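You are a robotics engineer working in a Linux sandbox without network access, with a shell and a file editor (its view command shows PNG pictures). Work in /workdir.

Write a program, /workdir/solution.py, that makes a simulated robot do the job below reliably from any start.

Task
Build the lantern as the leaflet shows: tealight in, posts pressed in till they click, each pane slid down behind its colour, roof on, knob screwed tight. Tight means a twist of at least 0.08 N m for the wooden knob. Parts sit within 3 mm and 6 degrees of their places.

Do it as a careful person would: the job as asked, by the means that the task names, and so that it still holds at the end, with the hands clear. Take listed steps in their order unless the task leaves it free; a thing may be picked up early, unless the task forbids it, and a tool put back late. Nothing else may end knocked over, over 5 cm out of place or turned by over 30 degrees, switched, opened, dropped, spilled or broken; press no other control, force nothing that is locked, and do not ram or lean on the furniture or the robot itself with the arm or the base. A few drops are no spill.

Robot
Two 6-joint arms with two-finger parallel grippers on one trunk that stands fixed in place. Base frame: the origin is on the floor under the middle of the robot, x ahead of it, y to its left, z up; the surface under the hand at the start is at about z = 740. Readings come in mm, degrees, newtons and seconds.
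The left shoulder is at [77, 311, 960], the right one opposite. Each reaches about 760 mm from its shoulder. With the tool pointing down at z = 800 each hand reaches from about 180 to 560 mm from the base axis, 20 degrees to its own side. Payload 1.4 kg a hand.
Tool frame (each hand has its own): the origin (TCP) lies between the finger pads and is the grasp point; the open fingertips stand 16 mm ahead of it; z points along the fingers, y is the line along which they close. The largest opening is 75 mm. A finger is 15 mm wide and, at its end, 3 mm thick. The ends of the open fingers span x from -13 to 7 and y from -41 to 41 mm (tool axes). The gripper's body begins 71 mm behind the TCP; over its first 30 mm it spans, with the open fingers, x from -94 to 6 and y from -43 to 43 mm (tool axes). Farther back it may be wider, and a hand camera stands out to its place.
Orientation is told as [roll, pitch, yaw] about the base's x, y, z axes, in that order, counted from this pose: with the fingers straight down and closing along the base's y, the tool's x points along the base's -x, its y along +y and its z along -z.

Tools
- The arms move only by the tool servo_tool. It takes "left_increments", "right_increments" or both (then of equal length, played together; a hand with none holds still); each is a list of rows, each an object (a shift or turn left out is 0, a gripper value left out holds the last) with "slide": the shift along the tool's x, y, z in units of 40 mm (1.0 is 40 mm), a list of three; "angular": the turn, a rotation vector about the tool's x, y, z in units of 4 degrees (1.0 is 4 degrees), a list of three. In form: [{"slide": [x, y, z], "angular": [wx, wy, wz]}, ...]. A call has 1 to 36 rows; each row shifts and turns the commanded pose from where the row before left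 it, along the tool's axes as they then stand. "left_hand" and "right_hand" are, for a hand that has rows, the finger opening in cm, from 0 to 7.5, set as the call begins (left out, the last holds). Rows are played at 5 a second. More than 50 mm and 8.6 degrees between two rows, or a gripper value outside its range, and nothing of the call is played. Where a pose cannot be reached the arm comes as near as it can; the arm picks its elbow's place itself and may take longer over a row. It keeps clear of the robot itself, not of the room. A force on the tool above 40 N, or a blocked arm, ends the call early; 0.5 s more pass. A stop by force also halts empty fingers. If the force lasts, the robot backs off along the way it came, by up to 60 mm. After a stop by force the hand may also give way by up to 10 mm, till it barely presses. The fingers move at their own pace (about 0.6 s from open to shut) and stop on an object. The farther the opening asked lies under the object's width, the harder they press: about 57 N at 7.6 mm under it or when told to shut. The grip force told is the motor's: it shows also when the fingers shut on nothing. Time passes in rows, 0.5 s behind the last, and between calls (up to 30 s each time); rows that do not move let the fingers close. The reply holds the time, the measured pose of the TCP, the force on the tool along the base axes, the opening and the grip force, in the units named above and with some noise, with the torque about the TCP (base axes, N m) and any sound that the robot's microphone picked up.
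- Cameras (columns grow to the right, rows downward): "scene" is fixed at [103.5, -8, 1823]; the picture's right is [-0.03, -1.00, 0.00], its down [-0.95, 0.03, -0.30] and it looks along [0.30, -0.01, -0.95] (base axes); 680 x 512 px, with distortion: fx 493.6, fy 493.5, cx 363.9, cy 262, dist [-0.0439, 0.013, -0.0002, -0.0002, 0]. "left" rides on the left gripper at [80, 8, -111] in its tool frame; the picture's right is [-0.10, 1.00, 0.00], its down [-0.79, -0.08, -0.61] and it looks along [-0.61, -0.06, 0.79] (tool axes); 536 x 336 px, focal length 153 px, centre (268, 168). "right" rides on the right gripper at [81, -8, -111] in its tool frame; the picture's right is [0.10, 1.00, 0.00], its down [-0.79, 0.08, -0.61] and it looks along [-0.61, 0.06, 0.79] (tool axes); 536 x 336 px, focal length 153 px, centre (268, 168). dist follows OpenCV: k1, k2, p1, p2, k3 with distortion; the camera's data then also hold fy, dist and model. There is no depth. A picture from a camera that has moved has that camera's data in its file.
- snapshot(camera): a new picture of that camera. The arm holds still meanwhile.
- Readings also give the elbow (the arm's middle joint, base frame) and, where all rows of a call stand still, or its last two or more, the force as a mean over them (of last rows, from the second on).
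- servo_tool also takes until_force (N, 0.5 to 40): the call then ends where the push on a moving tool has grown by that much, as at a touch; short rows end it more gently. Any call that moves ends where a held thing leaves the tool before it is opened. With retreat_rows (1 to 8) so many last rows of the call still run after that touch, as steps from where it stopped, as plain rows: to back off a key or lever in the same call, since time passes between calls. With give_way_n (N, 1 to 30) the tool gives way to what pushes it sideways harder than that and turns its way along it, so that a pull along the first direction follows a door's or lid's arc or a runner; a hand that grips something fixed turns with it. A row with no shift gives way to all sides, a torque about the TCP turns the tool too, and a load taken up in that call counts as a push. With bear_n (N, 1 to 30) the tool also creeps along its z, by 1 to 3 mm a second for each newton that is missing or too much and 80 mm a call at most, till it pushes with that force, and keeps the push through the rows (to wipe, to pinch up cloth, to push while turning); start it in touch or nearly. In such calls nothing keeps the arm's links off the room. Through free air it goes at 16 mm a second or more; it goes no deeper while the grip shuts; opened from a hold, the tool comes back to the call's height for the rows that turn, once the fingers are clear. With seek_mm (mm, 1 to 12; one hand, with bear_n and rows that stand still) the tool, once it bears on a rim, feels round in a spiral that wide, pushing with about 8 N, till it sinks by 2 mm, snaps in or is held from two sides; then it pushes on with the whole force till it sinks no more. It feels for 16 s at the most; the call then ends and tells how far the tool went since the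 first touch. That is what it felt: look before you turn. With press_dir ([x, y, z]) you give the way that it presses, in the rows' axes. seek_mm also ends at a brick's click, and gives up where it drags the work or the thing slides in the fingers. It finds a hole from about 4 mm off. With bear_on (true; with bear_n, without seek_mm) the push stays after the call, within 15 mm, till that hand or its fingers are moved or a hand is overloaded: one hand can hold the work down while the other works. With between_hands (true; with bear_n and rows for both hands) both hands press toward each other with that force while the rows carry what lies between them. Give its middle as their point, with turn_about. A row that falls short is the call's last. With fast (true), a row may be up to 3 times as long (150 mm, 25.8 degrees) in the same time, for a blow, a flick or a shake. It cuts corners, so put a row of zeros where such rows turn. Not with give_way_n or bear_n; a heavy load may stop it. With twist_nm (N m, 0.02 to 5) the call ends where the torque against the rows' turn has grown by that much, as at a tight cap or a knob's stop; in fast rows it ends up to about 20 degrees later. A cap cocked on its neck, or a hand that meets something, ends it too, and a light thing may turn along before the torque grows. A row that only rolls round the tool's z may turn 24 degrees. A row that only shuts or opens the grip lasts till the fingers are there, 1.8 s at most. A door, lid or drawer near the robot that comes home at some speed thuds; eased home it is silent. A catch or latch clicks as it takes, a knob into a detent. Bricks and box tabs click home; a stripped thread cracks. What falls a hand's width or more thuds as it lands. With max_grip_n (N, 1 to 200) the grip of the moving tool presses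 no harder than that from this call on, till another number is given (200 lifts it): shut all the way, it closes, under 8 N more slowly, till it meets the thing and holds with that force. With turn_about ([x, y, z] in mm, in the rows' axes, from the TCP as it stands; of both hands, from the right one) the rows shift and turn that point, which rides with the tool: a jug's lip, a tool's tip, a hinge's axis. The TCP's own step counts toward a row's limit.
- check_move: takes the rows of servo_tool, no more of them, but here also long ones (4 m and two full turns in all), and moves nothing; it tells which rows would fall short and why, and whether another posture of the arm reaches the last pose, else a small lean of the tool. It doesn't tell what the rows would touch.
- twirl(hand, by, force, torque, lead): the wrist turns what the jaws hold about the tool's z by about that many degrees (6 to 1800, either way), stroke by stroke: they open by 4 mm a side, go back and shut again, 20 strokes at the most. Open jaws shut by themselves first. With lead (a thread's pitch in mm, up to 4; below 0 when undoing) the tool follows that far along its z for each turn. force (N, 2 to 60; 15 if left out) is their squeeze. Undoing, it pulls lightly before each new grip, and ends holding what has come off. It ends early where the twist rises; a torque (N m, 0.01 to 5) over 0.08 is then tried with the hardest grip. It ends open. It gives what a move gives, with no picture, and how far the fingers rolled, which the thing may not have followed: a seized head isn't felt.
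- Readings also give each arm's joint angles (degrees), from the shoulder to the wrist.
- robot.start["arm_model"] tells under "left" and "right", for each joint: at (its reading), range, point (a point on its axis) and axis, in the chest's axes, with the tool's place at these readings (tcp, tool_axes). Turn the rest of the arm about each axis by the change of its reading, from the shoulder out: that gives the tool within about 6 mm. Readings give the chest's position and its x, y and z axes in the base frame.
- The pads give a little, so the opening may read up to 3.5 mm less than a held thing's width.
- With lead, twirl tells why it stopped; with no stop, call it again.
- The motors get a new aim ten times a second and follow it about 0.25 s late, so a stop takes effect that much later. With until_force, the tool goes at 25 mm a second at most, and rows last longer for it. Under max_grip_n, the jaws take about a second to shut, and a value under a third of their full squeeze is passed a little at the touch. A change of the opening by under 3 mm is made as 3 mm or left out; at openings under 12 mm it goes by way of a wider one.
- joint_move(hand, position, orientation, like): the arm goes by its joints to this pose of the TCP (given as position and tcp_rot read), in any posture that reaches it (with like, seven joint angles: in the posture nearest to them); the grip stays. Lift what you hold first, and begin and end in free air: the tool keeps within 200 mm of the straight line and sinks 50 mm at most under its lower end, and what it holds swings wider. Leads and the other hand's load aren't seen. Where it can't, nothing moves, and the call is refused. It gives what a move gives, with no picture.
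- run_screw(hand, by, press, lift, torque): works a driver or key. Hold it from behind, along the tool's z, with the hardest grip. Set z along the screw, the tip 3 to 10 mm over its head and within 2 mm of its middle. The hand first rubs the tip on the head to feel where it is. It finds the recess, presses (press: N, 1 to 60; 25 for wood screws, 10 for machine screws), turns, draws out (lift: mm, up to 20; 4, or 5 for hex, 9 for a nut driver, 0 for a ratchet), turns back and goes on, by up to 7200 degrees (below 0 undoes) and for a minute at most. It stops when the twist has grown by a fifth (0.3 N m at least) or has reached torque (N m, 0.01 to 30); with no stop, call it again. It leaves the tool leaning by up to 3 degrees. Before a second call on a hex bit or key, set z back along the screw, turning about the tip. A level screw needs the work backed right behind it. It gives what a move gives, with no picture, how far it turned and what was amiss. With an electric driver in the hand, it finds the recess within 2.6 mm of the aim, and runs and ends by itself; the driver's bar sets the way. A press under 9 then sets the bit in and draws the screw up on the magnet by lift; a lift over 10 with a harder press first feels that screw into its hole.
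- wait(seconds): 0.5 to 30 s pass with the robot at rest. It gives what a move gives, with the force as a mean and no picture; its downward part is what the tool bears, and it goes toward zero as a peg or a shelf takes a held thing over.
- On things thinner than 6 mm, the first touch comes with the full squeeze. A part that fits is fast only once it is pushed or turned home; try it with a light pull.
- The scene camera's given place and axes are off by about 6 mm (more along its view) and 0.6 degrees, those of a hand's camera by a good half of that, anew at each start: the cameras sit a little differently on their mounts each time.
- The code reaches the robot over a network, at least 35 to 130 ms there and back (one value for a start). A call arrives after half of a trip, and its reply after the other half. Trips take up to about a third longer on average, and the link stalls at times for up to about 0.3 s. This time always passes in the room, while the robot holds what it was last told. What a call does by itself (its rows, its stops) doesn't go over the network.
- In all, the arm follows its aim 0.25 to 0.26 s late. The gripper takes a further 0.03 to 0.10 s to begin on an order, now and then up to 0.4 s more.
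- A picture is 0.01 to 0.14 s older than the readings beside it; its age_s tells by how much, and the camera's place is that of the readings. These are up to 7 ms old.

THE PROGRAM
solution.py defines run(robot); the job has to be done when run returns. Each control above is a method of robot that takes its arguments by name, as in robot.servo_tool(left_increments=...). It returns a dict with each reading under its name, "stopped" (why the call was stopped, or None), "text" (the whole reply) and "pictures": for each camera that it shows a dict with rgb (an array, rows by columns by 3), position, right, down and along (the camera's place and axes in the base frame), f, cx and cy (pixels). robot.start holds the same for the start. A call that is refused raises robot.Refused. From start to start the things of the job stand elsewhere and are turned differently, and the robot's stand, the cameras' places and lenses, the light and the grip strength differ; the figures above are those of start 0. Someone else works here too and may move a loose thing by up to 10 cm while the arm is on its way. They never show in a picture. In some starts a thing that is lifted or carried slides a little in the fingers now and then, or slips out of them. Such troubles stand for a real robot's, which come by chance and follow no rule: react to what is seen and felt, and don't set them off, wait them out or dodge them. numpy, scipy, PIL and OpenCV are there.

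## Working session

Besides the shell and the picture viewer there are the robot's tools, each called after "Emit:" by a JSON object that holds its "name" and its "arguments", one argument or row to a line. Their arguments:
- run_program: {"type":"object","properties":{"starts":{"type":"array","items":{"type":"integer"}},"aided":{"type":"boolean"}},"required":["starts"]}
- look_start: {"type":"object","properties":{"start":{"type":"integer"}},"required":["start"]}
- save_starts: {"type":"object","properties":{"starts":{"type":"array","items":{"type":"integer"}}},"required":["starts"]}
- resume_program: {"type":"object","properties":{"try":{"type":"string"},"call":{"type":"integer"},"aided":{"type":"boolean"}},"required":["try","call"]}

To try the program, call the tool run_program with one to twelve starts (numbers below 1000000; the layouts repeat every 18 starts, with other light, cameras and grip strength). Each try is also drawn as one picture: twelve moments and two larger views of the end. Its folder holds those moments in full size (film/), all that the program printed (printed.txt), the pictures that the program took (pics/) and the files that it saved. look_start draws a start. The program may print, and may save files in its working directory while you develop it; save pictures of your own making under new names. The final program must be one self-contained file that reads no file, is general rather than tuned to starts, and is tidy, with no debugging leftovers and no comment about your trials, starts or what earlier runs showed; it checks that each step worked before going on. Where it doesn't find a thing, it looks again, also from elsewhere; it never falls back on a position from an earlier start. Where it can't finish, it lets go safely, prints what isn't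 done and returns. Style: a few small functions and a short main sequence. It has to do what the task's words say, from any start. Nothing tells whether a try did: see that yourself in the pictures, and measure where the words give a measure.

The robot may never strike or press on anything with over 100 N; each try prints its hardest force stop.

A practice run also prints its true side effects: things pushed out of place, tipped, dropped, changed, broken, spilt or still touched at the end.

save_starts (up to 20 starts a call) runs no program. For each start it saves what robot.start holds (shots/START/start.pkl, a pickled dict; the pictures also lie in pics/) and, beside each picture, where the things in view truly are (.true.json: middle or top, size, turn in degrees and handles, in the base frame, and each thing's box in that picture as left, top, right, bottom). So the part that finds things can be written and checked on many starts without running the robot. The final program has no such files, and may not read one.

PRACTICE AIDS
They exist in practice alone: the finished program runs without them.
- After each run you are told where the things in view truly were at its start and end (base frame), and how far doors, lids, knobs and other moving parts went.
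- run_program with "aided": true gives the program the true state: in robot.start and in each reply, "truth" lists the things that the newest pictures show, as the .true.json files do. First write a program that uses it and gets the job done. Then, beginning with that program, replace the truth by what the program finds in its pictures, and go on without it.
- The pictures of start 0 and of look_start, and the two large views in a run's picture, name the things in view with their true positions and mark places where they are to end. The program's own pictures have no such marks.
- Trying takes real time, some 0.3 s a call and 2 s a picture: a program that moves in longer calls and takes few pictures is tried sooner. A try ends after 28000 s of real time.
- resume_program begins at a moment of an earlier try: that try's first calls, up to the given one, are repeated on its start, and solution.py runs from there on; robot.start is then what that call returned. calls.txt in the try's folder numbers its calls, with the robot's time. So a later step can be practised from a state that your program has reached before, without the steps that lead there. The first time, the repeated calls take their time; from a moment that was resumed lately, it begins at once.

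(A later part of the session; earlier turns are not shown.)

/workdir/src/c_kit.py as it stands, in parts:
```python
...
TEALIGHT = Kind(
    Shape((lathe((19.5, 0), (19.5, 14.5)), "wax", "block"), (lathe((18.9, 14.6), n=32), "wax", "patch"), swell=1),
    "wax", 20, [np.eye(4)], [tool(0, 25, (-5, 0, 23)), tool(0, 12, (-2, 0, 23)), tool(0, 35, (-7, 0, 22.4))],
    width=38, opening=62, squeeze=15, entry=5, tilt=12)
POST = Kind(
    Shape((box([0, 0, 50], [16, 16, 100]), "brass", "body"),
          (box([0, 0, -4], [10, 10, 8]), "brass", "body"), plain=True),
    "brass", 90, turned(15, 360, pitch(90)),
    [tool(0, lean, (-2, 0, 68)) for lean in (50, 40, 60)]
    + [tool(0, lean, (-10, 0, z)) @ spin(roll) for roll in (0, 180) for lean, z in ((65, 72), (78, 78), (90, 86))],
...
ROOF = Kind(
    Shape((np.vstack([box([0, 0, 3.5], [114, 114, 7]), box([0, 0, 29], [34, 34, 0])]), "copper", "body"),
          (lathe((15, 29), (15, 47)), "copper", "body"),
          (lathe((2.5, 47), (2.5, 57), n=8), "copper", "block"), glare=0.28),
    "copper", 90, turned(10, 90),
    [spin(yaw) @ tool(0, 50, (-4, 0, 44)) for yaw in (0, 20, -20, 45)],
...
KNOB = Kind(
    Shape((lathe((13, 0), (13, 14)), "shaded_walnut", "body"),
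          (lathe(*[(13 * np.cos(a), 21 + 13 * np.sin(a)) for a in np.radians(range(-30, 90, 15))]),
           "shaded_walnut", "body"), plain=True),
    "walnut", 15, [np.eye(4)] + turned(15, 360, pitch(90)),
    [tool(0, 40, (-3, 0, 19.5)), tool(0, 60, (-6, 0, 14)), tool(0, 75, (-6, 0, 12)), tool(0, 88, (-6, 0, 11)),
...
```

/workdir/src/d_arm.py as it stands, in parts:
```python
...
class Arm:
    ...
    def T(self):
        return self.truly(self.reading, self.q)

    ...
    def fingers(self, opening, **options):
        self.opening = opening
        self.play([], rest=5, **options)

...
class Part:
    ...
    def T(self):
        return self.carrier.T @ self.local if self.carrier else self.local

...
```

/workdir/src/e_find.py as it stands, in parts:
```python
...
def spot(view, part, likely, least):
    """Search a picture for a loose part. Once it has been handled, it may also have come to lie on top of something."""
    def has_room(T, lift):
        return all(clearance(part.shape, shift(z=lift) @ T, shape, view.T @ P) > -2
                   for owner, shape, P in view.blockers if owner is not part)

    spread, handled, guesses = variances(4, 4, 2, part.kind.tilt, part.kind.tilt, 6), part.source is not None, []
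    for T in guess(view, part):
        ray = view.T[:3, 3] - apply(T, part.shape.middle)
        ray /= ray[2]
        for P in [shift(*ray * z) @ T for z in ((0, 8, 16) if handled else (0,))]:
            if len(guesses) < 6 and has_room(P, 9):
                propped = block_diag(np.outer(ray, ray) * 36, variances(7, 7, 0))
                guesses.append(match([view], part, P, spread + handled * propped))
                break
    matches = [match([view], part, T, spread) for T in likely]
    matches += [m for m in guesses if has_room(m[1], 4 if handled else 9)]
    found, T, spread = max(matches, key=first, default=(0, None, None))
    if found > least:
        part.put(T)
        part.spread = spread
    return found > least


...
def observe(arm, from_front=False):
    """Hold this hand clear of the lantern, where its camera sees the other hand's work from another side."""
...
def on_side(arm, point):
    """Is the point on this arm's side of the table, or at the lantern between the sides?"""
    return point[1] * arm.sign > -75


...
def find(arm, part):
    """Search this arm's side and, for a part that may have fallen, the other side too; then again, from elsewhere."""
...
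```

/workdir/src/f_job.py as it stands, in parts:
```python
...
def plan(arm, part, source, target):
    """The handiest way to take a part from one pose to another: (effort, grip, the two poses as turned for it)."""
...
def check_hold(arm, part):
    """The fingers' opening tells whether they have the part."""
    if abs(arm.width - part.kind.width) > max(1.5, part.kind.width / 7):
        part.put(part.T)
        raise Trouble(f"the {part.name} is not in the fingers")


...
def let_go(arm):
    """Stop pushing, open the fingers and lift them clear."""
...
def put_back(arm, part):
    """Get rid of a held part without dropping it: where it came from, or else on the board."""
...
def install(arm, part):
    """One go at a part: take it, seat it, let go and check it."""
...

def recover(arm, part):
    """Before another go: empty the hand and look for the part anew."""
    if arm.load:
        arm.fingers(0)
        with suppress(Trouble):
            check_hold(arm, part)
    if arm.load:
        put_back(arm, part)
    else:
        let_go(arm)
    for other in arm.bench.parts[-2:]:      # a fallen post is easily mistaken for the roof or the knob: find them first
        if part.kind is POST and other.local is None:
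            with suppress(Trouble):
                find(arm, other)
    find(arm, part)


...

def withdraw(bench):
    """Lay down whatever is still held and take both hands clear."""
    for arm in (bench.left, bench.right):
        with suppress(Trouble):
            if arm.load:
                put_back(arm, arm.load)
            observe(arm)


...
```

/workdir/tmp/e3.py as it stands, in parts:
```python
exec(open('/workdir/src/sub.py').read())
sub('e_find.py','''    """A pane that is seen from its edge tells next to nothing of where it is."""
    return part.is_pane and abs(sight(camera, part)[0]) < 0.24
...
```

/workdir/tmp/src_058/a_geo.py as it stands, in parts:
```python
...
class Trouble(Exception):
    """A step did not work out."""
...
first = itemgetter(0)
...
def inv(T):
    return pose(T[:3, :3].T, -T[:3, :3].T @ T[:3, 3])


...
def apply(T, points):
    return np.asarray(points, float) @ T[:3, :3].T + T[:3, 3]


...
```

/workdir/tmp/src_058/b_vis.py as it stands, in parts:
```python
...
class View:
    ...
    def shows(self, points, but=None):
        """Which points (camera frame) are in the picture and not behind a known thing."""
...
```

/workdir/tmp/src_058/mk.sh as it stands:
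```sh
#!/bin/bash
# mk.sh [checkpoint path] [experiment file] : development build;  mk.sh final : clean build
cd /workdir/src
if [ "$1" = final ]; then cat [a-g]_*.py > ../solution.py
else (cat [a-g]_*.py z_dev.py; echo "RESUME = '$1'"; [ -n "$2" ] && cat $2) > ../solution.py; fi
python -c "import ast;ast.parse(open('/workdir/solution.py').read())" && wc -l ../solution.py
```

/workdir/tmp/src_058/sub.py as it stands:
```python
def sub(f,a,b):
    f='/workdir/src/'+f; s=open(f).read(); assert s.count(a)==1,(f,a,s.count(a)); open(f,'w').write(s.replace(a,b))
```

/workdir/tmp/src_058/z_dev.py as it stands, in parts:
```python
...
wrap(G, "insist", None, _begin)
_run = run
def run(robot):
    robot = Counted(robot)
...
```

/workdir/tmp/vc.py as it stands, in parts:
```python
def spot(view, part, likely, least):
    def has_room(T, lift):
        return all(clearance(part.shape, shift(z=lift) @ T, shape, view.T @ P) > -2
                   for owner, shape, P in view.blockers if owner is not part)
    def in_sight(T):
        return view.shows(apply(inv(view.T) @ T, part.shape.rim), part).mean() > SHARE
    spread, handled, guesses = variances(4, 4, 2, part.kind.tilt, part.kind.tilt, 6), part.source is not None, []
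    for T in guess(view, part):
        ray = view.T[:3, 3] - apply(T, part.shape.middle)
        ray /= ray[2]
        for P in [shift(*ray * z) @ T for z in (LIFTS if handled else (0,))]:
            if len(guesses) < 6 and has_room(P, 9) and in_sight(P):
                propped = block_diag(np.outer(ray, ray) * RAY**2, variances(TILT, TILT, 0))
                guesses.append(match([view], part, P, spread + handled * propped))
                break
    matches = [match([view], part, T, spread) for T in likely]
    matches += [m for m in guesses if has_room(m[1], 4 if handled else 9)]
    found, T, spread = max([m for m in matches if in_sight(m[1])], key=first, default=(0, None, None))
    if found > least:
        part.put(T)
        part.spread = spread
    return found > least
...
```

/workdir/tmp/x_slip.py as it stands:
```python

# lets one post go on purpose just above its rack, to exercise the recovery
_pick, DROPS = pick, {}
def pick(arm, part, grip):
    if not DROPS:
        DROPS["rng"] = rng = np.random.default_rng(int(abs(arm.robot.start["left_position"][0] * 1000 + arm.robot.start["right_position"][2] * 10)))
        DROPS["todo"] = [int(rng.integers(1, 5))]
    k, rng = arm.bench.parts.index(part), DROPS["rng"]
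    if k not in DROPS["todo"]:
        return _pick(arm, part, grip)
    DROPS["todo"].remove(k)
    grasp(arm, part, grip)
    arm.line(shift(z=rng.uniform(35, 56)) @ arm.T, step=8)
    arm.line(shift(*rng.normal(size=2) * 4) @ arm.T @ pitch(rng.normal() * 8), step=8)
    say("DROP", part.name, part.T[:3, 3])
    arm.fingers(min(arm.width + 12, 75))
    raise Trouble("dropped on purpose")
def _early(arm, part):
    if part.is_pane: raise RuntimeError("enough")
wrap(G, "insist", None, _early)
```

```bash
cd /workdir; cp -r src tmp/src_063; cat > tmp/ed.py <<'EOF'
exec(open('/workdir/src/sub.py').read())
sub('e_find.py', '''                   for owner, shape, P in view.blockers if owner is not part)

    spread, handled''', '''                   for owner, shape, P in view.blockers if owner is not part)

    def in_sight(T):
        return view.shows(apply(inv(view.T) @ T, part.shape.rim), part).mean() > 0.35

    spread, handled''')
sub('e_find.py', "if len(guesses) < 6 and has_room(P, 9):", "if len(guesses) < 6 and has_room(P, 9) and in_sight(P):")
sub('e_find.py', "found, T, spread = max(matches, key=first, default=(0, None, None))", "found, T, spread = max([m for m in matches if in_sight(m[1])], key=first, default=(0, None, None))")
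s=open('/workdir/src/f_job.py').read()
a,b=s.index('def recover(arm, part):'),s.index('def withdraw(bench):')
s=s[:a]+'''def empty(arm):
    """After a go that failed, lay down what the hand still holds and lift it clear."""
    if arm.load:
        arm.fingers(0)
        with suppress(Trouble):
            check_hold(arm, arm.load)
    if arm.load:
        put_back(arm, arm.load)
    else:
        let_go(arm)


def recover(arm, part):
    """Before another go: empty the hand and look for the part anew."""
    empty(arm)
    for other in arm.bench.parts[-2:]:      # a fallen post is easily mistaken for the roof or the knob: find them first
        if part.kind is POST and other.local is None:
            with suppress(Trouble):
                find(arm, other)
    find(arm, part)


def insist(arm, part, goes):
    """Do these goes get the part into its place? If it has rolled over to the other arm's side, that arm takes over."""
    for go in goes:
        try:
            if go:
                recover(arm, part)
            elif part.kind in (TEALIGHT, ROOF, KNOB):
                find(arm, part)
            arm = arm if on_side(arm, part.T[:3, 3]) else arm.other
            observe(arm.other)
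            install(arm, part)
            if part.carrier is arm.bench.base:
                return True
        except Trouble as trouble:
            print(f"{trouble}; trying again")
    empty(arm)
    return False


def do_step(arm, parts):
    """Of the panes, the handiest goes first. A part that keeps giving trouble waits till the others are fitted."""
    waiting = []
    while parts:
        observe(arm.other)
        if parts[0].is_pane:
            parts.sort(key=lambda pane: plan(arm, pane, pane.T, arm.bench.base.T @ pane.home)[0])
        part = parts.pop(0)
        if not insist(arm, part, range(4)):
            waiting.append(part)
    for part in waiting:
        if not insist(arm, part, range(4, 12)):
            raise Trouble(f"the {part.name} could not be fitted")


def build(bench):
    """The leaflet's steps in their order."""
    tealight, *others, roof, knob = bench.parts
    do_step(bench.right, [tealight])
    do_step(bench.left, others[:4])
    do_step(bench.right, others[4:])
    do_step(bench.left, [roof])
    do_step(bench.left, [knob])


'''+s[b:]
open('/workdir/src/f_job.py','w').write(s)
sub('z_dev.py', '_run = run\n', '''_step = do_step
def do_step(arm, parts): _step(arm, [p for p in parts if p.carrier is not arm.bench.base])
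_run = run
''')
EOF
python tmp/ed.py; sed -i 's/def _early(arm, part):/def _early(arm, part, *a):/' tmp/x_slip.py; cd src; awk 'length>120' [a-g]_*.py; ./mk.sh "" ../tmp/x_slip.py; grep -n "insist" ../tmp/x_*.py
```

```text
1594 ../solution.py
../tmp/x_base.py:9:wrap(G, "insist", None, _early)
../tmp/x_drop.py:19:_insist = insist
../tmp/x_drop.py:20:def insist(arm, part):
../tmp/x_drop.py:22:        _insist(arm, part)
../tmp/x_post.py:21:wrap(G, "insist", None, _early)
../tmp/x_slip.py:20:wrap(G, "insist", None, _early)
```

```bash
cd /workdir; cat > tmp/ed.py <<'EOF'
exec(open('/workdir/src/sub.py').read())
sub('e_find.py', '''    def in_sight(T):
        return view.shows(apply(inv(view.T) @ T, part.shape.rim), part).mean() > 0.35
''', '''    def in_sight(T):        # a scrap of outline proves nothing, but a pane between the posts shows little more
        return part.is_pane or view.shows(apply(inv(view.T) @ T, part.shape.rim), part).mean() > 0.35
''')
EOF
python tmp/ed.py; cd src; awk 'length>120' [a-g]_*.py; ./mk.sh "" ../tmp/x_slip.py
```

```text
1594 ../solution.py
```

Emit:
{"name": "run_program", "arguments": {
  "starts": [100,103,104,107,110,111,112,113,114,115,116,117],
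  "aided": true
}}

```text
start 100: the program ran to its end; ended at 383 s after 296 calls; force stops 0; side effects: none; picture: runs/064_start100/film.png
truly, at the start (base frame, mm): beeswax tealight middle [572.0, -417.0, 747.0], turned 124.0 degrees; red glass pane middle [442.0, -265.0, 798.0], turned -90.0 degrees; blue glass pane middle [542.0, -150.0, 798.0], turned -90.0 degrees; yellow glass pane middle [442.0, -155.0, 798.0], turned -90.0 degrees; green glass pane middle [542.0, -260.0, 798.0], turned -90.0 degrees; lantern roof middle [449.0, 230.0, 777.0], turned -82.0 degrees; grooved lantern post middle [553.0, 325.0, 807.0], turned -90.0 degrees; grooved lantern post middle [553.0, 265.0, 807.0], turned -90.0 degrees; grooved lantern post middle [553.0, 205.0, 807.0], turned -90.0 degrees; grooved lantern post middle [553.0, 145.0, 807.0], turned -90.0 degrees; wooden knob middle [503.0, 444.0, 753.0], turned 98.0 degrees; purple moon cloth middle [418.0, 605.0, 763.0], its own corners [[350.0, 643.0, 740.0], [337.0, 532.0, 741.0], [557.0, 514.0, 740.0], [476.0, 714.0, 740.0]], 38% lying open
truly, at the end (base frame, mm): beeswax tealight middle [485.0, 9.0, 771.0], turned -148.0 degrees; red glass pane middle [442.0, -265.0, 798.0], turned -90.0 degrees; blue glass pane middle [542.0, -150.0, 798.0], turned -90.0 degrees; yellow glass pane middle [442.0, -155.0, 798.0], turned -90.0 degrees; green glass pane middle [542.0, -260.0, 798.0], turned -90.0 degrees; lantern roof middle [449.0, 230.0, 777.0], turned -82.0 degrees; grooved lantern post middle [441.0, 54.0, 814.0], turned -90.0 degrees; grooved lantern post middle [441.0, -34.0, 814.0], turned -90.0 degrees; grooved lantern post middle [529.0, 54.0, 814.0], turned -90.0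 degrees; grooved lantern post middle [529.0, -34.0, 814.0], turned -90.0 degrees; wooden knob middle [503.0, 444.0, 753.0], turned 98.0 degrees; slate lantern base middle [485.0, 10.0, 759.0], turned -90.0 degrees; lantern board middle [485.0, 10.0, 752.0], turned -90.0 degrees; lantern leaflet middle [724.0, 13.0, 873.0], turned -88.0 degrees
rs[4:])
    ~~~~~~~^^^^^^^^^^^^^^^^^^^^^^^^^
  File "solution.py", line 1558, in do_step
    def do_step(arm, parts): _step(arm, [p for p in parts if p.carrier is not arm.bench.base])
                             ~~~~~^^^^^^^^^^^^^^^^^^^^^^^^^^^^^^^^^^^^^^^^^^^^^^^^^^^^^^^^^^^^
  File "solution.py", line 1411, in do_step
    if not insist(arm, part, range(4)):
           ~~~~~~^^^^^^^^^^^^^^^^^^^^^
  File "solution.py", line 1478, in g
    if before: before(*a, **k)
               ~~~~~~^^^^^^^^^
  File "solution.py", line 1593, in _early
    if part.is_pane: raise RuntimeError("enough")
                     ^^^^^^^^^^^^^^^^^^^^^^^^^^^^
RuntimeError: enough

[296 383s] END cpu 43 wall 442

start 103: the program ran to its end; ended at 1010 s after 647 calls; force stops 0; side effects: none; picture: runs/064_start103/film.png
truly, at the start (base frame, mm): beeswax tealight middle [525.0, -355.0, 756.0], turned -90.0 degrees; red glass pane middle [442.0, -265.0, 798.0], turned -90.0 degrees; blue glass pane middle [542.0, -150.0, 798.0], turned -90.0 degrees; yellow glass pane middle [442.0, -155.0, 798.0], turned -90.0 degrees; green glass pane middle [542.0, -260.0, 798.0], turned -90.0 degrees; lantern roof middle [449.0, 230.0, 777.0], turned -82.0 degrees; grooved lantern post middle [553.0, 325.0, 807.0], turned -90.0 degrees; grooved lantern post middle [553.0, 265.0, 807.0], turned -90.0 degrees; grooved lantern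 post middle [553.0, 205.0, 807.0], turned -90.0 degrees; grooved lantern post middle [553.0, 145.0, 807.0], turned -90.0 degrees; wooden knob middle [505.0, 380.0, 766.0], turned -90.0 degrees; purple moon cloth middle [418.0, 605.0, 763.0], its own corners [[350.0, 643.0, 740.0], [337.0, 532.0, 741.0], [557.0, 514.0, 740.0], [476.0, 714.0, 740.0]], 38% lying open
truly, at the end (base frame, mm): beeswax tealight middle [486.0, 10.0, 771.0], turned -70.0 degrees; red glass pane middle [442.0, -265.0, 798.0], turned -90.0 degrees; blue glass pane middle [542.0, -150.0, 798.0], turned -90.0 degrees; yellow glass pane middle [442.0, -155.0, 798.0], turned -90.0 degrees; green glass pane middle [543.0, -260.0, 798.0], turned -90.0 degrees; lantern roof middle [449.0, 230.0, 777.0], turned -82.0 degrees; grooved lantern post middle [573.0, 328.0, 770.0], turned -90.0 degrees; grooved lantern post middle [441.0, -34.0, 814.0], turned -90.0 degrees; grooved lantern post middle [529.0, 54.0, 814.0], turned -90.0 degrees; grooved lantern post middle [529.0, -34.0, 814.0], turned -89.0 degrees; wooden knob middle [505.0, 380.0, 766.0], turned -90.0 degrees; slate lantern base middle [485.0, 10.0, 759.0], turned -90.0 degrees; lantern board middle [485.0, 10.0, 752.0], turned -90.0 degrees; lantern leaflet middle [721.0, 62.0, 873.0], turned -91.0 degrees
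88. 318.   1.] tilt 116
[639 998s]     look l 243 0.73 jump [ 0.1  0.  -0.2 -0.  -0.1  0.1] base [ 0.7 -0.1 -0.2]
[639 998s]      confirm post [243] 0.56 (0.56 0.54) moved [-0.5  0.2 -0.6  0.5  0.8  0. ] | est [-51.1 267.4   0.4] true [ 88. 318.   1.] tilt 116
[642 1000s]     settled [-0.7 -0.1 -0. ] [ 0.   0.2 -0. ] lag [-1.4  0.8  1.2]
[643 1002s]     fingers l 0 -> 0.0 40.9
the post is not in the fingers; trying again
Stopped, as the post could not be fitted. Not fitted: post, yellow pane, green pane, red pane, blue pane, roof, knob.
[646 1008s]     swing l [-70.5 189.9 198.3] yaw -65 lean 56 lag [-0.6 -0.  -1.4]
[647 1010s]     fingers l 0 -> 0.0 40.6
[647 1010s] END cpu 263 wall 1107

start 104: the program ran to its end; ended at 619 s after 394 calls; force stops 0; side effects: none; picture: runs/064_start104/film.png
truly, at the start (base frame, mm): beeswax tealight middle [542.0, -376.0, 756.0], turned 125.0 degrees; red glass pane middle [442.0, -265.0, 798.0], turned -90.0 degrees; blue glass pane middle [542.0, -150.0, 798.0], turned -90.0 degrees; yellow glass pane middle [442.0, -155.0, 798.0], turned -90.0 degrees; green glass pane middle [542.0, -260.0, 798.0], turned -90.0 degrees; lantern roof middle [449.0, 230.0, 777.0], turned -82.0 degrees; grooved lantern post middle [553.0, 325.0, 807.0], turned -90.0 degrees; grooved lantern post middle [553.0, 265.0, 807.0], turned -90.0 degrees; grooved lantern post middle [553.0, 205.0, 807.0], turned -90.0 degrees; grooved lantern post middle [553.0, 145.0, 807.0], turned -90.0 degrees; wooden knob middle [498.0, 350.0, 762.0], turned -66.0 degrees; purple moon cloth middle [418.0, 605.0, 763.0], its own corners [[350.0, 643.0, 740.0], [337.0, 532.0, 741.0], [557.0, 514.0, 740.0], [476.0, 714.0, 740.0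]], 38% lying open
truly, at the end (base frame, mm): beeswax tealight middle [486.0, 10.0, 771.0], turned -134.0 degrees; red glass pane middle [442.0, -265.0, 798.0], turned -90.0 degrees; blue glass pane middle [542.0, -150.0, 798.0], turned -90.0 degrees; yellow glass pane middle [442.0, -155.0, 798.0], turned -90.0 degrees; green glass pane middle [542.0, -260.0, 798.0], turned -90.0 degrees; lantern roof middle [449.0, 230.0, 777.0], turned -82.0 degrees; grooved lantern post middle [441.0, 54.0, 814.0], turned -90.0 degrees; grooved lantern post middle [441.0, -34.0, 814.0], turned -89.0 degrees; grooved lantern post middle [553.0, 205.0, 807.0], turned -90.0 degrees; grooved lantern post middle [574.0, 79.0, 762.0], turned -165.0 degrees; wooden knob middle [498.0, 350.0, 762.0], turned -66.0 degrees; slate lantern base middle [485.0, 10.0, 759.0], turned -90.0 degrees; lantern board middle [485.0, 10.0, 752.0], turned -90.0 degrees; lantern leaflet middle [713.0, 8.0, 873.0], turned -91.0 degrees
  swing l [53.7 69.3 73.3] yaw 27 lean 22 lag [-0.5 -0.8  0.9]
[389 609s]     swing l [73.  60.4 54.1] yaw 30 lean 25 lag [-1.4 -0.7  1.3]
[390 609s]     look l 123 0.89 jump [-0.4  0.2  0.1 -0.  -0.  -0. ] base [ 0.3 -0.2  0.1]
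[390 609s]    spot post 123 True [ 77.9 112.4  -5.9  40.9  99.1 -75.1] [40.6 35.2 34.4 34.6 41.1 39.5 79.5]
[390 609s]   plan post inf  cpu 141
no grip takes the post to its place; trying again
Stopped, as the post could not be fitted. Not fitted: post, post, yellow pane, green pane, red pane, blue pane, roof, knob.
[393 618s]     swing l [-70.  190.3 199.1] yaw -64 lean 56 lag [-0.   0.4 -0.9]
[394 619s]     fingers l 0 -> 0.0 39.7
[394 619s] END cpu 142 wall 682

start 107: the program ran to its end; ended at 347 s after 300 calls; force stops 0; side effects: none; picture: runs/064_start107/film.png
truly, at the start (base frame, mm): beeswax tealight middle [534.0, -398.0, 754.0], turned -126.0 degrees; red glass pane middle [442.0, -265.0, 798.0], turned -90.0 degrees; blue glass pane middle [542.0, -150.0, 798.0], turned -90.0 degrees; yellow glass pane middle [442.0, -155.0, 798.0], turned -90.0 degrees; green glass pane middle [542.0, -260.0, 798.0], turned -90.0 degrees; lantern roof middle [449.0, 230.0, 777.0], turned -82.0 degrees; grooved lantern post middle [553.0, 325.0, 807.0], turned -90.0 degrees; grooved lantern post middle [553.0, 265.0, 807.0], turned -90.0 degrees; grooved lantern post middle [553.0, 205.0, 807.0], turned -90.0 degrees; grooved lantern post middle [553.0, 145.0, 807.0], turned -90.0 degrees; wooden knob middle [494.0, 429.0, 753.0], turned 33.0 degrees; purple moon cloth middle [418.0, 605.0, 763.0], its own corners [[350.0, 643.0, 740.0], [337.0, 532.0, 741.0], [557.0, 514.0, 740.0], [476.0, 714.0, 740.0]], 38% lying open
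truly, at the end (base frame, mm): beeswax tealight middle [484.0, 9.0, 771.0], turned -75.0 degrees; red glass pane middle [442.0, -265.0, 798.0], turned -90.0 degrees; blue glass pane middle [542.0, -150.0, 798.0], turned -90.0 degrees; yellow glass pane middle [442.0, -155.0, 798.0], turned -90.0 degrees; green glass pane middle [542.0, -260.0, 798.0], turned -90.0 degrees; lantern roof middle [449.0, 230.0, 777.0], turned -82.0 degrees; grooved lantern post middle [441.0, 54.0, 814.0], turned -91.0 degrees; grooved lantern post middle [441.0, -34.0, 814.0], turned -90.0 degrees; grooved lantern post middle [529.0, 54.0, 814.0], turned -90.0 degrees; grooved lantern post middle [529.0, -34.0, 814.0], turned -90.0 degrees; wooden knob middle [494.0, 429.0, 753.0], turned 33.0 degrees; slate lantern base middle [485.0, 10.0, 759.0], turned -90.0 degrees; lantern board middle [485.0, 10.0, 752.0], turned -90.0 degrees; lantern leaflet middle [719.0, 4.0, 873.0], turned -91.0 degrees
rs[4:])
    ~~~~~~~^^^^^^^^^^^^^^^^^^^^^^^^^
  File "solution.py", line 1558, in do_step
    def do_step(arm, parts): _step(arm, [p for p in parts if p.carrier is not arm.bench.base])
                             ~~~~~^^^^^^^^^^^^^^^^^^^^^^^^^^^^^^^^^^^^^^^^^^^^^^^^^^^^^^^^^^^^
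  File "solution.py", line 1411, in do_step
    if not insist(arm, part, range(4)):
           ~~~~~~^^^^^^^^^^^^^^^^^^^^^
  File "solution.py", line 1478, in g
    if before: before(*a, **k)
               ~~~~~~^^^^^^^^^
  File "solution.py", line 1593, in _early
    if part.is_pane: raise RuntimeError("enough")
                     ^^^^^^^^^^^^^^^^^^^^^^^^^^^^
RuntimeError: enough

[300 347s] END cpu 39 wall 434

start 110: the program ran to its end; ended at 419 s after 296 calls; force stops 0; side effects: none; picture: runs/064_start110/film.png
truly, at the start (base frame, mm): beeswax tealight middle [510.0, -380.0, 756.0], turned -113.0 degrees; red glass pane middle [442.0, -265.0, 798.0], turned -90.0 degrees; blue glass pane middle [542.0, -150.0, 798.0], turned -90.0 degrees; yellow glass pane middle [442.0, -155.0, 798.0], turned -90.0 degrees; green glass pane middle [542.0, -260.0, 798.0], turned -90.0 degrees; lantern roof middle [434.0, 234.0, 777.0], turned -61.0 degrees; grooved lantern post middle [553.0, 325.0, 807.0], turned -90.0 degrees; grooved lantern post middle [553.0, 265.0, 807.0], turned -90.0 degrees; grooved lantern post middle [553.0, 205.0, 807.0], turned -90.0 degrees; grooved lantern post middle [553.0, 145.0, 807.0], turned -90.0 degrees; wooden knob middle [505.0, 380.0, 766.0], turned -90.0 degrees; purple moon cloth middle [418.0, 605.0, 763.0], its own corners [[350.0, 643.0, 740.0], [337.0, 532.0, 741.0], [557.0, 514.0, 740.0], [476.0, 714.0, 740.0]], 38% lying open
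truly, at the end (base frame, mm): beeswax tealight middle [485.0, 11.0, 771.0], turned -54.0 degrees; red glass pane middle [442.0, -265.0, 798.0], turned -90.0 degrees; blue glass pane middle [542.0, -150.0, 798.0], turned -90.0 degrees; yellow glass pane middle [442.0, -155.0, 798.0], turned -90.0 degrees; green glass pane middle [542.0, -260.0, 798.0], turned -90.0 degrees; lantern roof middle [434.0, 234.0, 777.0], turned -61.0 degrees; grooved lantern post middle [441.0, 54.0, 814.0], turned -91.0 degrees; grooved lantern post middle [441.0, -34.0, 814.0], turned -89.0 degrees; grooved lantern post middle [529.0, 54.0, 814.0], turned -90.0 degrees; grooved lantern post middle [585.0, 147.0, 769.0], turned -91.0 degrees; wooden knob middle [505.0, 380.0, 766.0], turned -90.0 degrees; slate lantern base middle [485.0, 10.0, 759.0], turned -90.0 degrees; lantern board middle [485.0, 10.0, 752.0], turned -90.0 degrees; lantern leaflet middle [725.0, 56.0, 873.0], turned -92.0 degrees
 -8.1  120.8   -5.7 -130.3] [74.1 71.5 66.9 71.5 67.  70.9 41.2 35.1]
[291 403s]     swing l [ 95.  154.2  65.1] yaw -60 lean 25 lag [0.3 0.4 1. ]
[292 403s]     look l 85 0.58 jump [ 0.1 -0.1  0.  -0.   0.   0. ] base [-0.2  0.1 -0.1]
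[292 403s]    spot post 85 True [ 56.2 130.5  -4.2  -1.   92.    2.2] [76.6 80.4 74.1 68.7 80.4 47.6 64.5]
[292 403s]   plan post inf  cpu 103
no grip takes the post to its place; trying again
Stopped, as the post could not be fitted. Not fitted: post, yellow pane, green pane, red pane, blue pane, roof, knob.
[295 417s]     swing l [-70.1 191.  199.3] yaw -65 lean 56 lag [-0.1  0.9 -0.7]
[296 419s]     fingers l 0 -> 0.0 43.3
[296 419s] END cpu 110 wall 548

start 111: the program ran to its end; ended at 627 s after 559 calls; force stops 0; side effects: none; picture: runs/064_start111/film.png
truly, at the start (base frame, mm): beeswax tealight middle [511.0, -470.0, 747.0], turned -77.0 degrees; red glass pane middle [442.0, -265.0, 798.0], turned -90.0 degrees; blue glass pane middle [542.0, -150.0, 798.0], turned -90.0 degrees; yellow glass pane middle [442.0, -155.0, 798.0], turned -90.0 degrees; green glass pane middle [542.0, -260.0, 798.0], turned -90.0 degrees; lantern roof middle [449.0, 230.0, 777.0], turned -82.0 degrees; grooved lantern post middle [553.0, 325.0, 807.0], turned -90.0 degrees; grooved lantern post middle [553.0, 265.0, 807.0], turned -90.0 degrees; grooved lantern post middle [553.0, 205.0, 807.0], turned -90.0 degrees; grooved lantern post middle [553.0, 145.0, 807.0], turned -90.0 degrees; wooden knob middle [461.0, 455.0, 753.0], turned -53.0 degrees; purple moon cloth middle [418.0, 605.0, 763.0], its own corners [[350.0, 643.0, 740.0], [337.0, 532.0, 741.0], [557.0, 514.0, 740.0], [476.0, 714.0, 740.0]], 38% lying open
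truly, at the end (base frame, mm): beeswax tealight middle [487.0, 10.0, 771.0], turned -17.0 degrees; red glass pane middle [443.0, -265.0, 798.0], turned -90.0 degrees; blue glass pane middle [544.0, -150.0, 798.0], turned -90.0 degrees; yellow glass pane middle [444.0, -155.0, 798.0], turned -90.0 degrees; green glass pane middle [544.0, -260.0, 798.0], turned -90.0 degrees; lantern roof middle [449.0, 315.0, 777.0], turned -82.0 degrees; grooved lantern post middle [442.0, 54.0, 814.0], turned -90.0 degrees; grooved lantern post middle [442.0, -34.0, 814.0], turned -90.0 degrees; grooved lantern post middle [530.0, 54.0, 814.0], turned -90.0 degrees; grooved lantern post middle [530.0, -34.0, 814.0], turned -90.0 degrees; slate lantern base middle [486.0, 10.0, 759.0], turned -90.0 degrees; lantern board middle [485.0, 10.0, 752.0], turned -90.0 degrees; lantern leaflet middle [717.0, 10.0, 873.0], turned -91.0 degrees
rs[4:])
    ~~~~~~~^^^^^^^^^^^^^^^^^^^^^^^^^
  File "solution.py", line 1558, in do_step
    def do_step(arm, parts): _step(arm, [p for p in parts if p.carrier is not arm.bench.base])
                             ~~~~~^^^^^^^^^^^^^^^^^^^^^^^^^^^^^^^^^^^^^^^^^^^^^^^^^^^^^^^^^^^^
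  File "solution.py", line 1411, in do_step
    if not insist(arm, part, range(4)):
           ~~~~~~^^^^^^^^^^^^^^^^^^^^^
  File "solution.py", line 1478, in g
    if before: before(*a, **k)
               ~~~~~~^^^^^^^^^
  File "solution.py", line 1593, in _early
    if part.is_pane: raise RuntimeError("enough")
                     ^^^^^^^^^^^^^^^^^^^^^^^^^^^^
RuntimeError: enough

[559 627s] END cpu 65 wall 767

start 112: the program ran to its end; ended at 454 s after 329 calls; force stops 0; side effects: none; picture: runs/064_start112/film.png
truly, at the start (base frame, mm): beeswax tealight middle [525.0, -355.0, 756.0], turned -90.0 degrees; red glass pane middle [442.0, -265.0, 798.0], turned -90.0 degrees; blue glass pane middle [542.0, -150.0, 798.0], turned -90.0 degrees; yellow glass pane middle [442.0, -155.0, 798.0], turned -90.0 degrees; green glass pane middle [542.0, -260.0, 798.0], turned -90.0 degrees; lantern roof middle [449.0, 230.0, 777.0], turned -82.0 degrees; grooved lantern post middle [553.0, 325.0, 807.0], turned -90.0 degrees; grooved lantern post middle [553.0, 265.0, 807.0], turned -90.0 degrees; grooved lantern post middle [553.0, 205.0, 807.0], turned -90.0 degrees; grooved lantern post middle [553.0, 145.0, 807.0], turned -90.0 degrees; wooden knob middle [493.0, 441.0, 753.0], turned 166.0 degrees; purple moon cloth middle [418.0, 605.0, 763.0], its own corners [[350.0, 643.0, 740.0], [337.0, 532.0, 741.0], [557.0, 514.0, 740.0], [476.0, 714.0, 740.0]], 38% lying open
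truly, at the end (base frame, mm): beeswax tealight middle [486.0, 10.0, 771.0], turned -110.0 degrees; red glass pane middle [442.0, -265.0, 798.0], turned -90.0 degrees; blue glass pane middle [542.0, -150.0, 798.0], turned -90.0 degrees; yellow glass pane middle [442.0, -155.0, 798.0], turned -90.0 degrees; green glass pane middle [540.0, -259.0, 798.0], turned -90.0 degrees; lantern roof middle [449.0, 230.0, 777.0], turned -82.0 degrees; grooved lantern post middle [441.0, 54.0, 814.0], turned -90.0 degrees; grooved lantern post middle [441.0, -34.0, 814.0], turned -90.0 degrees; grooved lantern post middle [529.0, 54.0, 814.0], turned -90.0 degrees; grooved lantern post middle [314.0, 218.0, 748.0], turned 99.0 degrees; wooden knob middle [493.0, 441.0, 753.0], turned 166.0 degrees; slate lantern base middle [485.0, 10.0, 759.0], turned -90.0 degrees; lantern board middle [485.0, 10.0, 752.0], turned -90.0 degrees; lantern leaflet middle [718.0, 47.0, 873.0], turned -89.0 degrees
.3   68.1  -61.2] [73.2 59.9 64.3 65.6 51.8 50.5 67.4 61.6]
[324 438s]     swing l [-173.5  205.8   48.2] yaw 0 lean 10 lag [-1.6 -1.  -0.2]
[325 438s]     look l 98 0.76 jump [-0.  -0.1 -0.   0.  -0.   0. ] base [ 1.5 -0.3 -0.6]
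[325 438s]    spot post 98 True [-154.9  158.7  -33.3  -76.6   59.6   73.6] [83.7 82.3 79.7 77.7 72.2 78.3 79. ]
[325 438s]   plan post inf  cpu 122
no grip takes the post to its place; trying again
Stopped, as the post could not be fitted. Not fitted: post, yellow pane, green pane, red pane, blue pane, roof, knob.
[328 452s]     swing l [-70.4 189.7 198.9] yaw -65 lean 56 lag [-0.5 -0.1 -1.1]
[329 454s]     fingers l 0 -> 0.0 39.0
[329 454s] END cpu 130 wall 591

start 113: the program ran to its end; ended at 715 s after 668 calls; force stops 0; side effects: lantern post is still touched; picture: runs/064_start113/film.png
truly, at the start (base frame, mm): beeswax tealight middle [472.0, -396.0, 755.0], turned -168.0 degrees; red glass pane middle [392.0, -265.0, 798.0], turned -90.0 degrees; blue glass pane middle [492.0, -150.0, 798.0], turned -90.0 degrees; yellow glass pane middle [392.0, -155.0, 798.0], turned -90.0 degrees; green glass pane middle [492.0, -260.0, 798.0], turned -90.0 degrees; lantern roof middle [399.0, 230.0, 777.0], turned -82.0 degrees; grooved lantern post middle [503.0, 325.0, 807.0], turned -90.0 degrees; grooved lantern post middle [503.0, 265.0, 807.0], turned -90.0 degrees; grooved lantern post middle [503.0, 205.0, 807.0], turned -90.0 degrees; grooved lantern post middle [503.0, 145.0, 807.0], turned -90.0 degrees; wooden knob middle [443.0, 341.0, 762.0], turned 157.0 degrees; purple moon cloth middle [368.0, 605.0, 763.0], its own corners [[300.0, 643.0, 740.0], [287.0, 532.0, 741.0], [507.0, 514.0, 740.0], [426.0, 714.0, 740.0]], 38% lying open
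truly, at the end (base frame, mm): beeswax tealight middle [437.0, 9.0, 771.0], turned -69.0 degrees; red glass pane middle [395.0, -266.0, 798.0], turned -90.0 degrees; blue glass pane middle [495.0, -151.0, 798.0], turned -90.0 degrees; yellow glass pane middle [395.0, -156.0, 798.0], turned -90.0 degrees; green glass pane middle [495.0, -261.0, 798.0], turned -90.0 degrees; lantern roof middle [401.0, 229.0, 777.0], turned -82.0 degrees; grooved lantern post middle [384.0, 137.0, 805.0], turned 90.0 degrees; grooved lantern post middle [394.0, -35.0, 814.0], turned -91.0 degrees; grooved lantern post middle [482.0, 53.0, 814.0], turned -90.0 degrees; grooved lantern post middle [482.0, -35.0, 814.0], turned -180.0 degrees; wooden knob middle [450.0, 361.0, 762.0], turned 72.0 degrees; slate lantern base middle [438.0, 9.0, 759.0], turned -90.0 degrees; lantern board middle [437.0, 9.0, 752.0], turned -90.0 degrees; lantern leaflet middle [669.0, 30.0, 873.0], turned -90.0 degrees
] tilt 175
[665 712s]       sink [-0.7 -0.8 18.2] [-0.2 -0.   0. ] lag [-0.7 -0.1 -1.1] limit 5.5 F [-0.7  1.   2.6] [-0.3  0.4  0.1]   35. ] true [-52. 128.  43.] tilt 175
[666 713s]       sink [-0.4 -0.2 15.4] [-0.1 -0.   0.1] lag [-0.9 -0.  -0.4] limit 5.5 F [-0.7  0.2  3.9] [-0.4  0.4 -0. ]   32.3] true [-52. 128.  41.] tilt 175
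[667 714s]       sink [ 1.4 -0.8 13.9] [-0.2  0.2  0.2] lag [ 0.8 -0.5  1.5] limit 5.5 F [-1.8  0.   1.8] [-0.6  0.6 -0.2]   30.7] true [-50. 127.  39.] tilt 175
[668 715s]    !!  ['left hand out of reach, approached as far as the arm can: row 3 (row 3: joint 4 at its end (1 is at the shoulder); short by 4.0 mm and 1.0 degrees)']
[668 715s] END cpu 50 wall 982

start 114: the program ran to its end; ended at 326 s after 280 calls; force stops 0; side effects: none; picture: runs/064_start114/film.png
truly, at the start (base frame, mm): beeswax tealight middle [570.0, -458.0, 747.0], turned 67.0 degrees; red glass pane middle [442.0, -265.0, 798.0], turned -90.0 degrees; blue glass pane middle [542.0, -150.0, 798.0], turned -90.0 degrees; yellow glass pane middle [442.0, -155.0, 798.0], turned -90.0 degrees; green glass pane middle [542.0, -260.0, 798.0], turned -90.0 degrees; lantern roof middle [449.0, 230.0, 777.0], turned -82.0 degrees; grooved lantern post middle [553.0, 325.0, 807.0], turned -90.0 degrees; grooved lantern post middle [553.0, 265.0, 807.0], turned -90.0 degrees; grooved lantern post middle [553.0, 205.0, 807.0], turned -90.0 degrees; grooved lantern post middle [553.0, 145.0, 807.0], turned -90.0 degrees; wooden knob middle [487.0, 395.0, 762.0], turned 161.0 degrees; purple moon cloth middle [418.0, 605.0, 763.0], its own corners [[350.0, 643.0, 740.0], [337.0, 532.0, 741.0], [557.0, 514.0, 740.0], [476.0, 714.0, 740.0]], 38% lying open
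truly, at the end (base frame, mm): beeswax tealight middle [484.0, 10.0, 771.0], turned 10.0 degrees; red glass pane middle [442.0, -265.0, 798.0], turned -90.0 degrees; blue glass pane middle [542.0, -150.0, 798.0], turned -90.0 degrees; yellow glass pane middle [442.0, -155.0, 798.0], turned -90.0 degrees; green glass pane middle [542.0, -260.0, 798.0], turned -90.0 degrees; lantern roof middle [449.0, 230.0, 777.0], turned -82.0 degrees; grooved lantern post middle [441.0, 54.0, 814.0], turned -90.0 degrees; grooved lantern post middle [441.0, -34.0, 814.0], turned -90.0 degrees; grooved lantern post middle [529.0, 54.0, 814.0], turned -90.0 degrees; grooved lantern post middle [529.0, -34.0, 814.0], turned -90.0 degrees; wooden knob middle [487.0, 395.0, 762.0], turned 161.0 degrees; slate lantern base middle [485.0, 10.0, 759.0], turned -90.0 degrees; lantern board middle [485.0, 10.0, 752.0], turned -90.0 degrees; lantern leaflet middle [716.0, 85.0, 873.0], turned -91.0 degrees
rs[4:])
    ~~~~~~~^^^^^^^^^^^^^^^^^^^^^^^^^
  File "solution.py", line 1558, in do_step
    def do_step(arm, parts): _step(arm, [p for p in parts if p.carrier is not arm.bench.base])
                             ~~~~~^^^^^^^^^^^^^^^^^^^^^^^^^^^^^^^^^^^^^^^^^^^^^^^^^^^^^^^^^^^^
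  File "solution.py", line 1411, in do_step
    if not insist(arm, part, range(4)):
           ~~~~~~^^^^^^^^^^^^^^^^^^^^^
  File "solution.py", line 1478, in g
    if before: before(*a, **k)
               ~~~~~~^^^^^^^^^
  File "solution.py", line 1593, in _early
    if part.is_pane: raise RuntimeError("enough")
                     ^^^^^^^^^^^^^^^^^^^^^^^^^^^^
RuntimeError: enough

[280 326s] END cpu 32 wall 397

start 115: the program ran to its end; ended at 351 s after 313 calls; force stops 0; side effects: none; picture: runs/064_start115/film.png
truly, at the start (base frame, mm): beeswax tealight middle [525.0, -405.0, 756.0], turned -90.0 degrees; red glass pane middle [442.0, -315.0, 798.0], turned -90.0 degrees; blue glass pane middle [542.0, -200.0, 798.0], turned -90.0 degrees; yellow glass pane middle [442.0, -205.0, 798.0], turned -90.0 degrees; green glass pane middle [542.0, -310.0, 798.0], turned -90.0 degrees; lantern roof middle [433.0, 194.0, 777.0], turned 4.0 degrees; grooved lantern post middle [553.0, 275.0, 807.0], turned -90.0 degrees; grooved lantern post middle [553.0, 215.0, 807.0], turned -90.0 degrees; grooved lantern post middle [553.0, 155.0, 807.0], turned -90.0 degrees; grooved lantern post middle [553.0, 95.0, 807.0], turned -90.0 degrees; wooden knob middle [495.0, 392.0, 753.0], turned 23.0 degrees; purple moon cloth middle [418.0, 555.0, 763.0], its own corners [[350.0, 593.0, 740.0], [337.0, 482.0, 741.0], [557.0, 464.0, 740.0], [476.0, 664.0, 740.0]], 38% lying open
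truly, at the end (base frame, mm): beeswax tealight middle [484.0, -40.0, 771.0], turned -110.0 degrees; red glass pane middle [443.0, -315.0, 798.0], turned -90.0 degrees; blue glass pane middle [543.0, -200.0, 798.0], turned -90.0 degrees; yellow glass pane middle [443.0, -205.0, 798.0], turned -90.0 degrees; green glass pane middle [537.0, -310.0, 798.0], turned -90.0 degrees; lantern roof middle [433.0, 194.0, 777.0], turned 4.0 degrees; grooved lantern post middle [441.0, 4.0, 814.0], turned -90.0 degrees; grooved lantern post middle [441.0, -84.0, 814.0], turned -90.0 degrees; grooved lantern post middle [529.0, 4.0, 814.0], turned -89.0 degrees; grooved lantern post middle [529.0, -84.0, 814.0], turned -90.0 degrees; wooden knob middle [495.0, 392.0, 753.0], turned 23.0 degrees; slate lantern base middle [485.0, -40.0, 759.0], turned -90.0 degrees; lantern board middle [485.0, -40.0, 752.0], turned -90.0 degrees; lantern leaflet middle [711.0, -51.0, 873.0], turned -92.0 degrees
rs[4:])
    ~~~~~~~^^^^^^^^^^^^^^^^^^^^^^^^^
  File "solution.py", line 1558, in do_step
    def do_step(arm, parts): _step(arm, [p for p in parts if p.carrier is not arm.bench.base])
                             ~~~~~^^^^^^^^^^^^^^^^^^^^^^^^^^^^^^^^^^^^^^^^^^^^^^^^^^^^^^^^^^^^
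  File "solution.py", line 1411, in do_step
    if not insist(arm, part, range(4)):
           ~~~~~~^^^^^^^^^^^^^^^^^^^^^
  File "solution.py", line 1478, in g
    if before: before(*a, **k)
               ~~~~~~^^^^^^^^^
  File "solution.py", line 1593, in _early
    if part.is_pane: raise RuntimeError("enough")
                     ^^^^^^^^^^^^^^^^^^^^^^^^^^^^
RuntimeError: enough

[313 351s] END cpu 28 wall 423

start 116: the program ran to its end; ended at 338 s after 283 calls; force stops 0; side effects: none; picture: runs/064_start116/film.png
truly, at the start (base frame, mm): beeswax tealight middle [525.0, -355.0, 756.0], turned -90.0 degrees; red glass pane middle [442.0, -265.0, 798.0], turned -90.0 degrees; blue glass pane middle [542.0, -150.0, 798.0], turned -90.0 degrees; yellow glass pane middle [442.0, -155.0, 798.0], turned -90.0 degrees; green glass pane middle [542.0, -260.0, 798.0], turned -90.0 degrees; lantern roof middle [449.0, 230.0, 777.0], turned -82.0 degrees; grooved lantern post middle [553.0, 325.0, 807.0], turned -90.0 degrees; grooved lantern post middle [553.0, 265.0, 807.0], turned -90.0 degrees; grooved lantern post middle [553.0, 205.0, 807.0], turned -90.0 degrees; grooved lantern post middle [553.0, 145.0, 807.0], turned -90.0 degrees; wooden knob middle [505.0, 380.0, 766.0], turned -90.0 degrees; purple moon cloth middle [418.0, 605.0, 763.0], its own corners [[350.0, 643.0, 740.0], [337.0, 532.0, 741.0], [557.0, 514.0, 740.0], [476.0, 714.0, 740.0]], 38% lying open
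truly, at the end (base frame, mm): beeswax tealight middle [486.0, 10.0, 771.0], turned -110.0 degrees; red glass pane middle [443.0, -265.0, 798.0], turned -90.0 degrees; blue glass pane middle [543.0, -150.0, 798.0], turned -90.0 degrees; yellow glass pane middle [443.0, -155.0, 798.0], turned -90.0 degrees; green glass pane middle [537.0, -260.0, 798.0], turned -90.0 degrees; lantern roof middle [449.0, 230.0, 777.0], turned -82.0 degrees; grooved lantern post middle [441.0, 54.0, 814.0], turned -90.0 degrees; grooved lantern post middle [441.0, -34.0, 814.0], turned 90.0 degrees; grooved lantern post middle [529.0, 54.0, 814.0], turned -90.0 degrees; grooved lantern post middle [529.0, -34.0, 814.0], turned -90.0 degrees; wooden knob middle [508.0, 382.0, 766.0], turned -92.0 degrees; slate lantern base middle [485.0, 10.0, 759.0], turned -90.0 degrees; lantern board middle [485.0, 10.0, 752.0], turned -90.0 degrees; lantern leaflet middle [713.0, 17.0, 873.0], turned -91.0 degrees
rs[4:])
    ~~~~~~~^^^^^^^^^^^^^^^^^^^^^^^^^
  File "solution.py", line 1558, in do_step
    def do_step(arm, parts): _step(arm, [p for p in parts if p.carrier is not arm.bench.base])
                             ~~~~~^^^^^^^^^^^^^^^^^^^^^^^^^^^^^^^^^^^^^^^^^^^^^^^^^^^^^^^^^^^^
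  File "solution.py", line 1411, in do_step
    if not insist(arm, part, range(4)):
           ~~~~~~^^^^^^^^^^^^^^^^^^^^^
  File "solution.py", line 1478, in g
    if before: before(*a, **k)
               ~~~~~~^^^^^^^^^
  File "solution.py", line 1593, in _early
    if part.is_pane: raise RuntimeError("enough")
                     ^^^^^^^^^^^^^^^^^^^^^^^^^^^^
RuntimeError: enough

[283 338s] END cpu 34 wall 436

start 117: the program ran to its end; ended at 599 s after 437 calls; force stops 0; side effects: none; picture: runs/064_start117/film.png
truly, at the start (base frame, mm): beeswax tealight middle [490.0, -386.0, 756.0], turned 2.0 degrees; red glass pane middle [392.0, -315.0, 798.0], turned -90.0 degrees; blue glass pane middle [492.0, -200.0, 798.0], turned -90.0 degrees; yellow glass pane middle [392.0, -205.0, 798.0], turned -90.0 degrees; green glass pane middle [492.0, -310.0, 798.0], turned -90.0 degrees; lantern roof middle [395.0, 191.0, 777.0], turned -127.0 degrees; grooved lantern post middle [503.0, 275.0, 807.0], turned -90.0 degrees; grooved lantern post middle [503.0, 215.0, 807.0], turned -90.0 degrees; grooved lantern post middle [503.0, 155.0, 807.0], turned -90.0 degrees; grooved lantern post middle [503.0, 95.0, 807.0], turned -90.0 degrees; wooden knob middle [452.0, 302.0, 762.0], turned -19.0 degrees; purple moon cloth middle [368.0, 555.0, 763.0], its own corners [[300.0, 593.0, 740.0], [287.0, 482.0, 741.0], [507.0, 464.0, 740.0], [426.0, 664.0, 740.0]], 38% lying open; slate lantern base middle [435.0, -40.0, 759.0], turned -90.0 degrees; lantern board middle [435.0, -40.0, 752.0], turned -90.0 degrees; lantern leaflet middle [670.0, 4.0, 873.0], turned -91.0 degrees
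truly, at the end (base frame, mm): beeswax tealight middle [435.0, -40.0, 771.0], turned -59.0 degrees; red glass pane middle [392.0, -315.0, 798.0], turned -90.0 degrees; blue glass pane middle [492.0, -200.0, 798.0], turned -90.0 degrees; yellow glass pane middle [392.0, -205.0, 798.0], turned -90.0 degrees; green glass pane middle [492.0, -310.0, 798.0], turned -90.0 degrees; lantern roof middle [395.0, 191.0, 777.0], turned -127.0 degrees; grooved lantern post middle [391.0, 4.0, 814.0], turned -90.0 degrees; grooved lantern post middle [391.0, -84.0, 814.0], turned -91.0 degrees; grooved lantern post middle [479.0, 4.0, 814.0], turned 180.0 degrees; grooved lantern post middle [479.0, -84.0, 814.0], turned 180.0 degrees; wooden knob middle [452.0, 302.0, 762.0], turned -20.0 degrees; slate lantern base middle [435.0, -40.0, 759.0], turned -90.0 degrees; lantern board middle [435.0, -40.0, 752.0], turned -90.0 degrees; lantern leaflet middle [671.0, 3.0, 873.0], turned -91.0 degrees
rs[4:])
    ~~~~~~~^^^^^^^^^^^^^^^^^^^^^^^^^
  File "solution.py", line 1558, in do_step
    def do_step(arm, parts): _step(arm, [p for p in parts if p.carrier is not arm.bench.base])
                             ~~~~~^^^^^^^^^^^^^^^^^^^^^^^^^^^^^^^^^^^^^^^^^^^^^^^^^^^^^^^^^^^^
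  File "solution.py", line 1411, in do_step
    if not insist(arm, part, range(4)):
           ~~~~~~^^^^^^^^^^^^^^^^^^^^^
  File "solution.py", line 1478, in g
    if before: before(*a, **k)
               ~~~~~~^^^^^^^^^
  File "solution.py", line 1593, in _early
    if part.is_pane: raise RuntimeError("enough")
                     ^^^^^^^^^^^^^^^^^^^^^^^^^^^^
RuntimeError: enough

[437 599s] END cpu 83 wall 682
```

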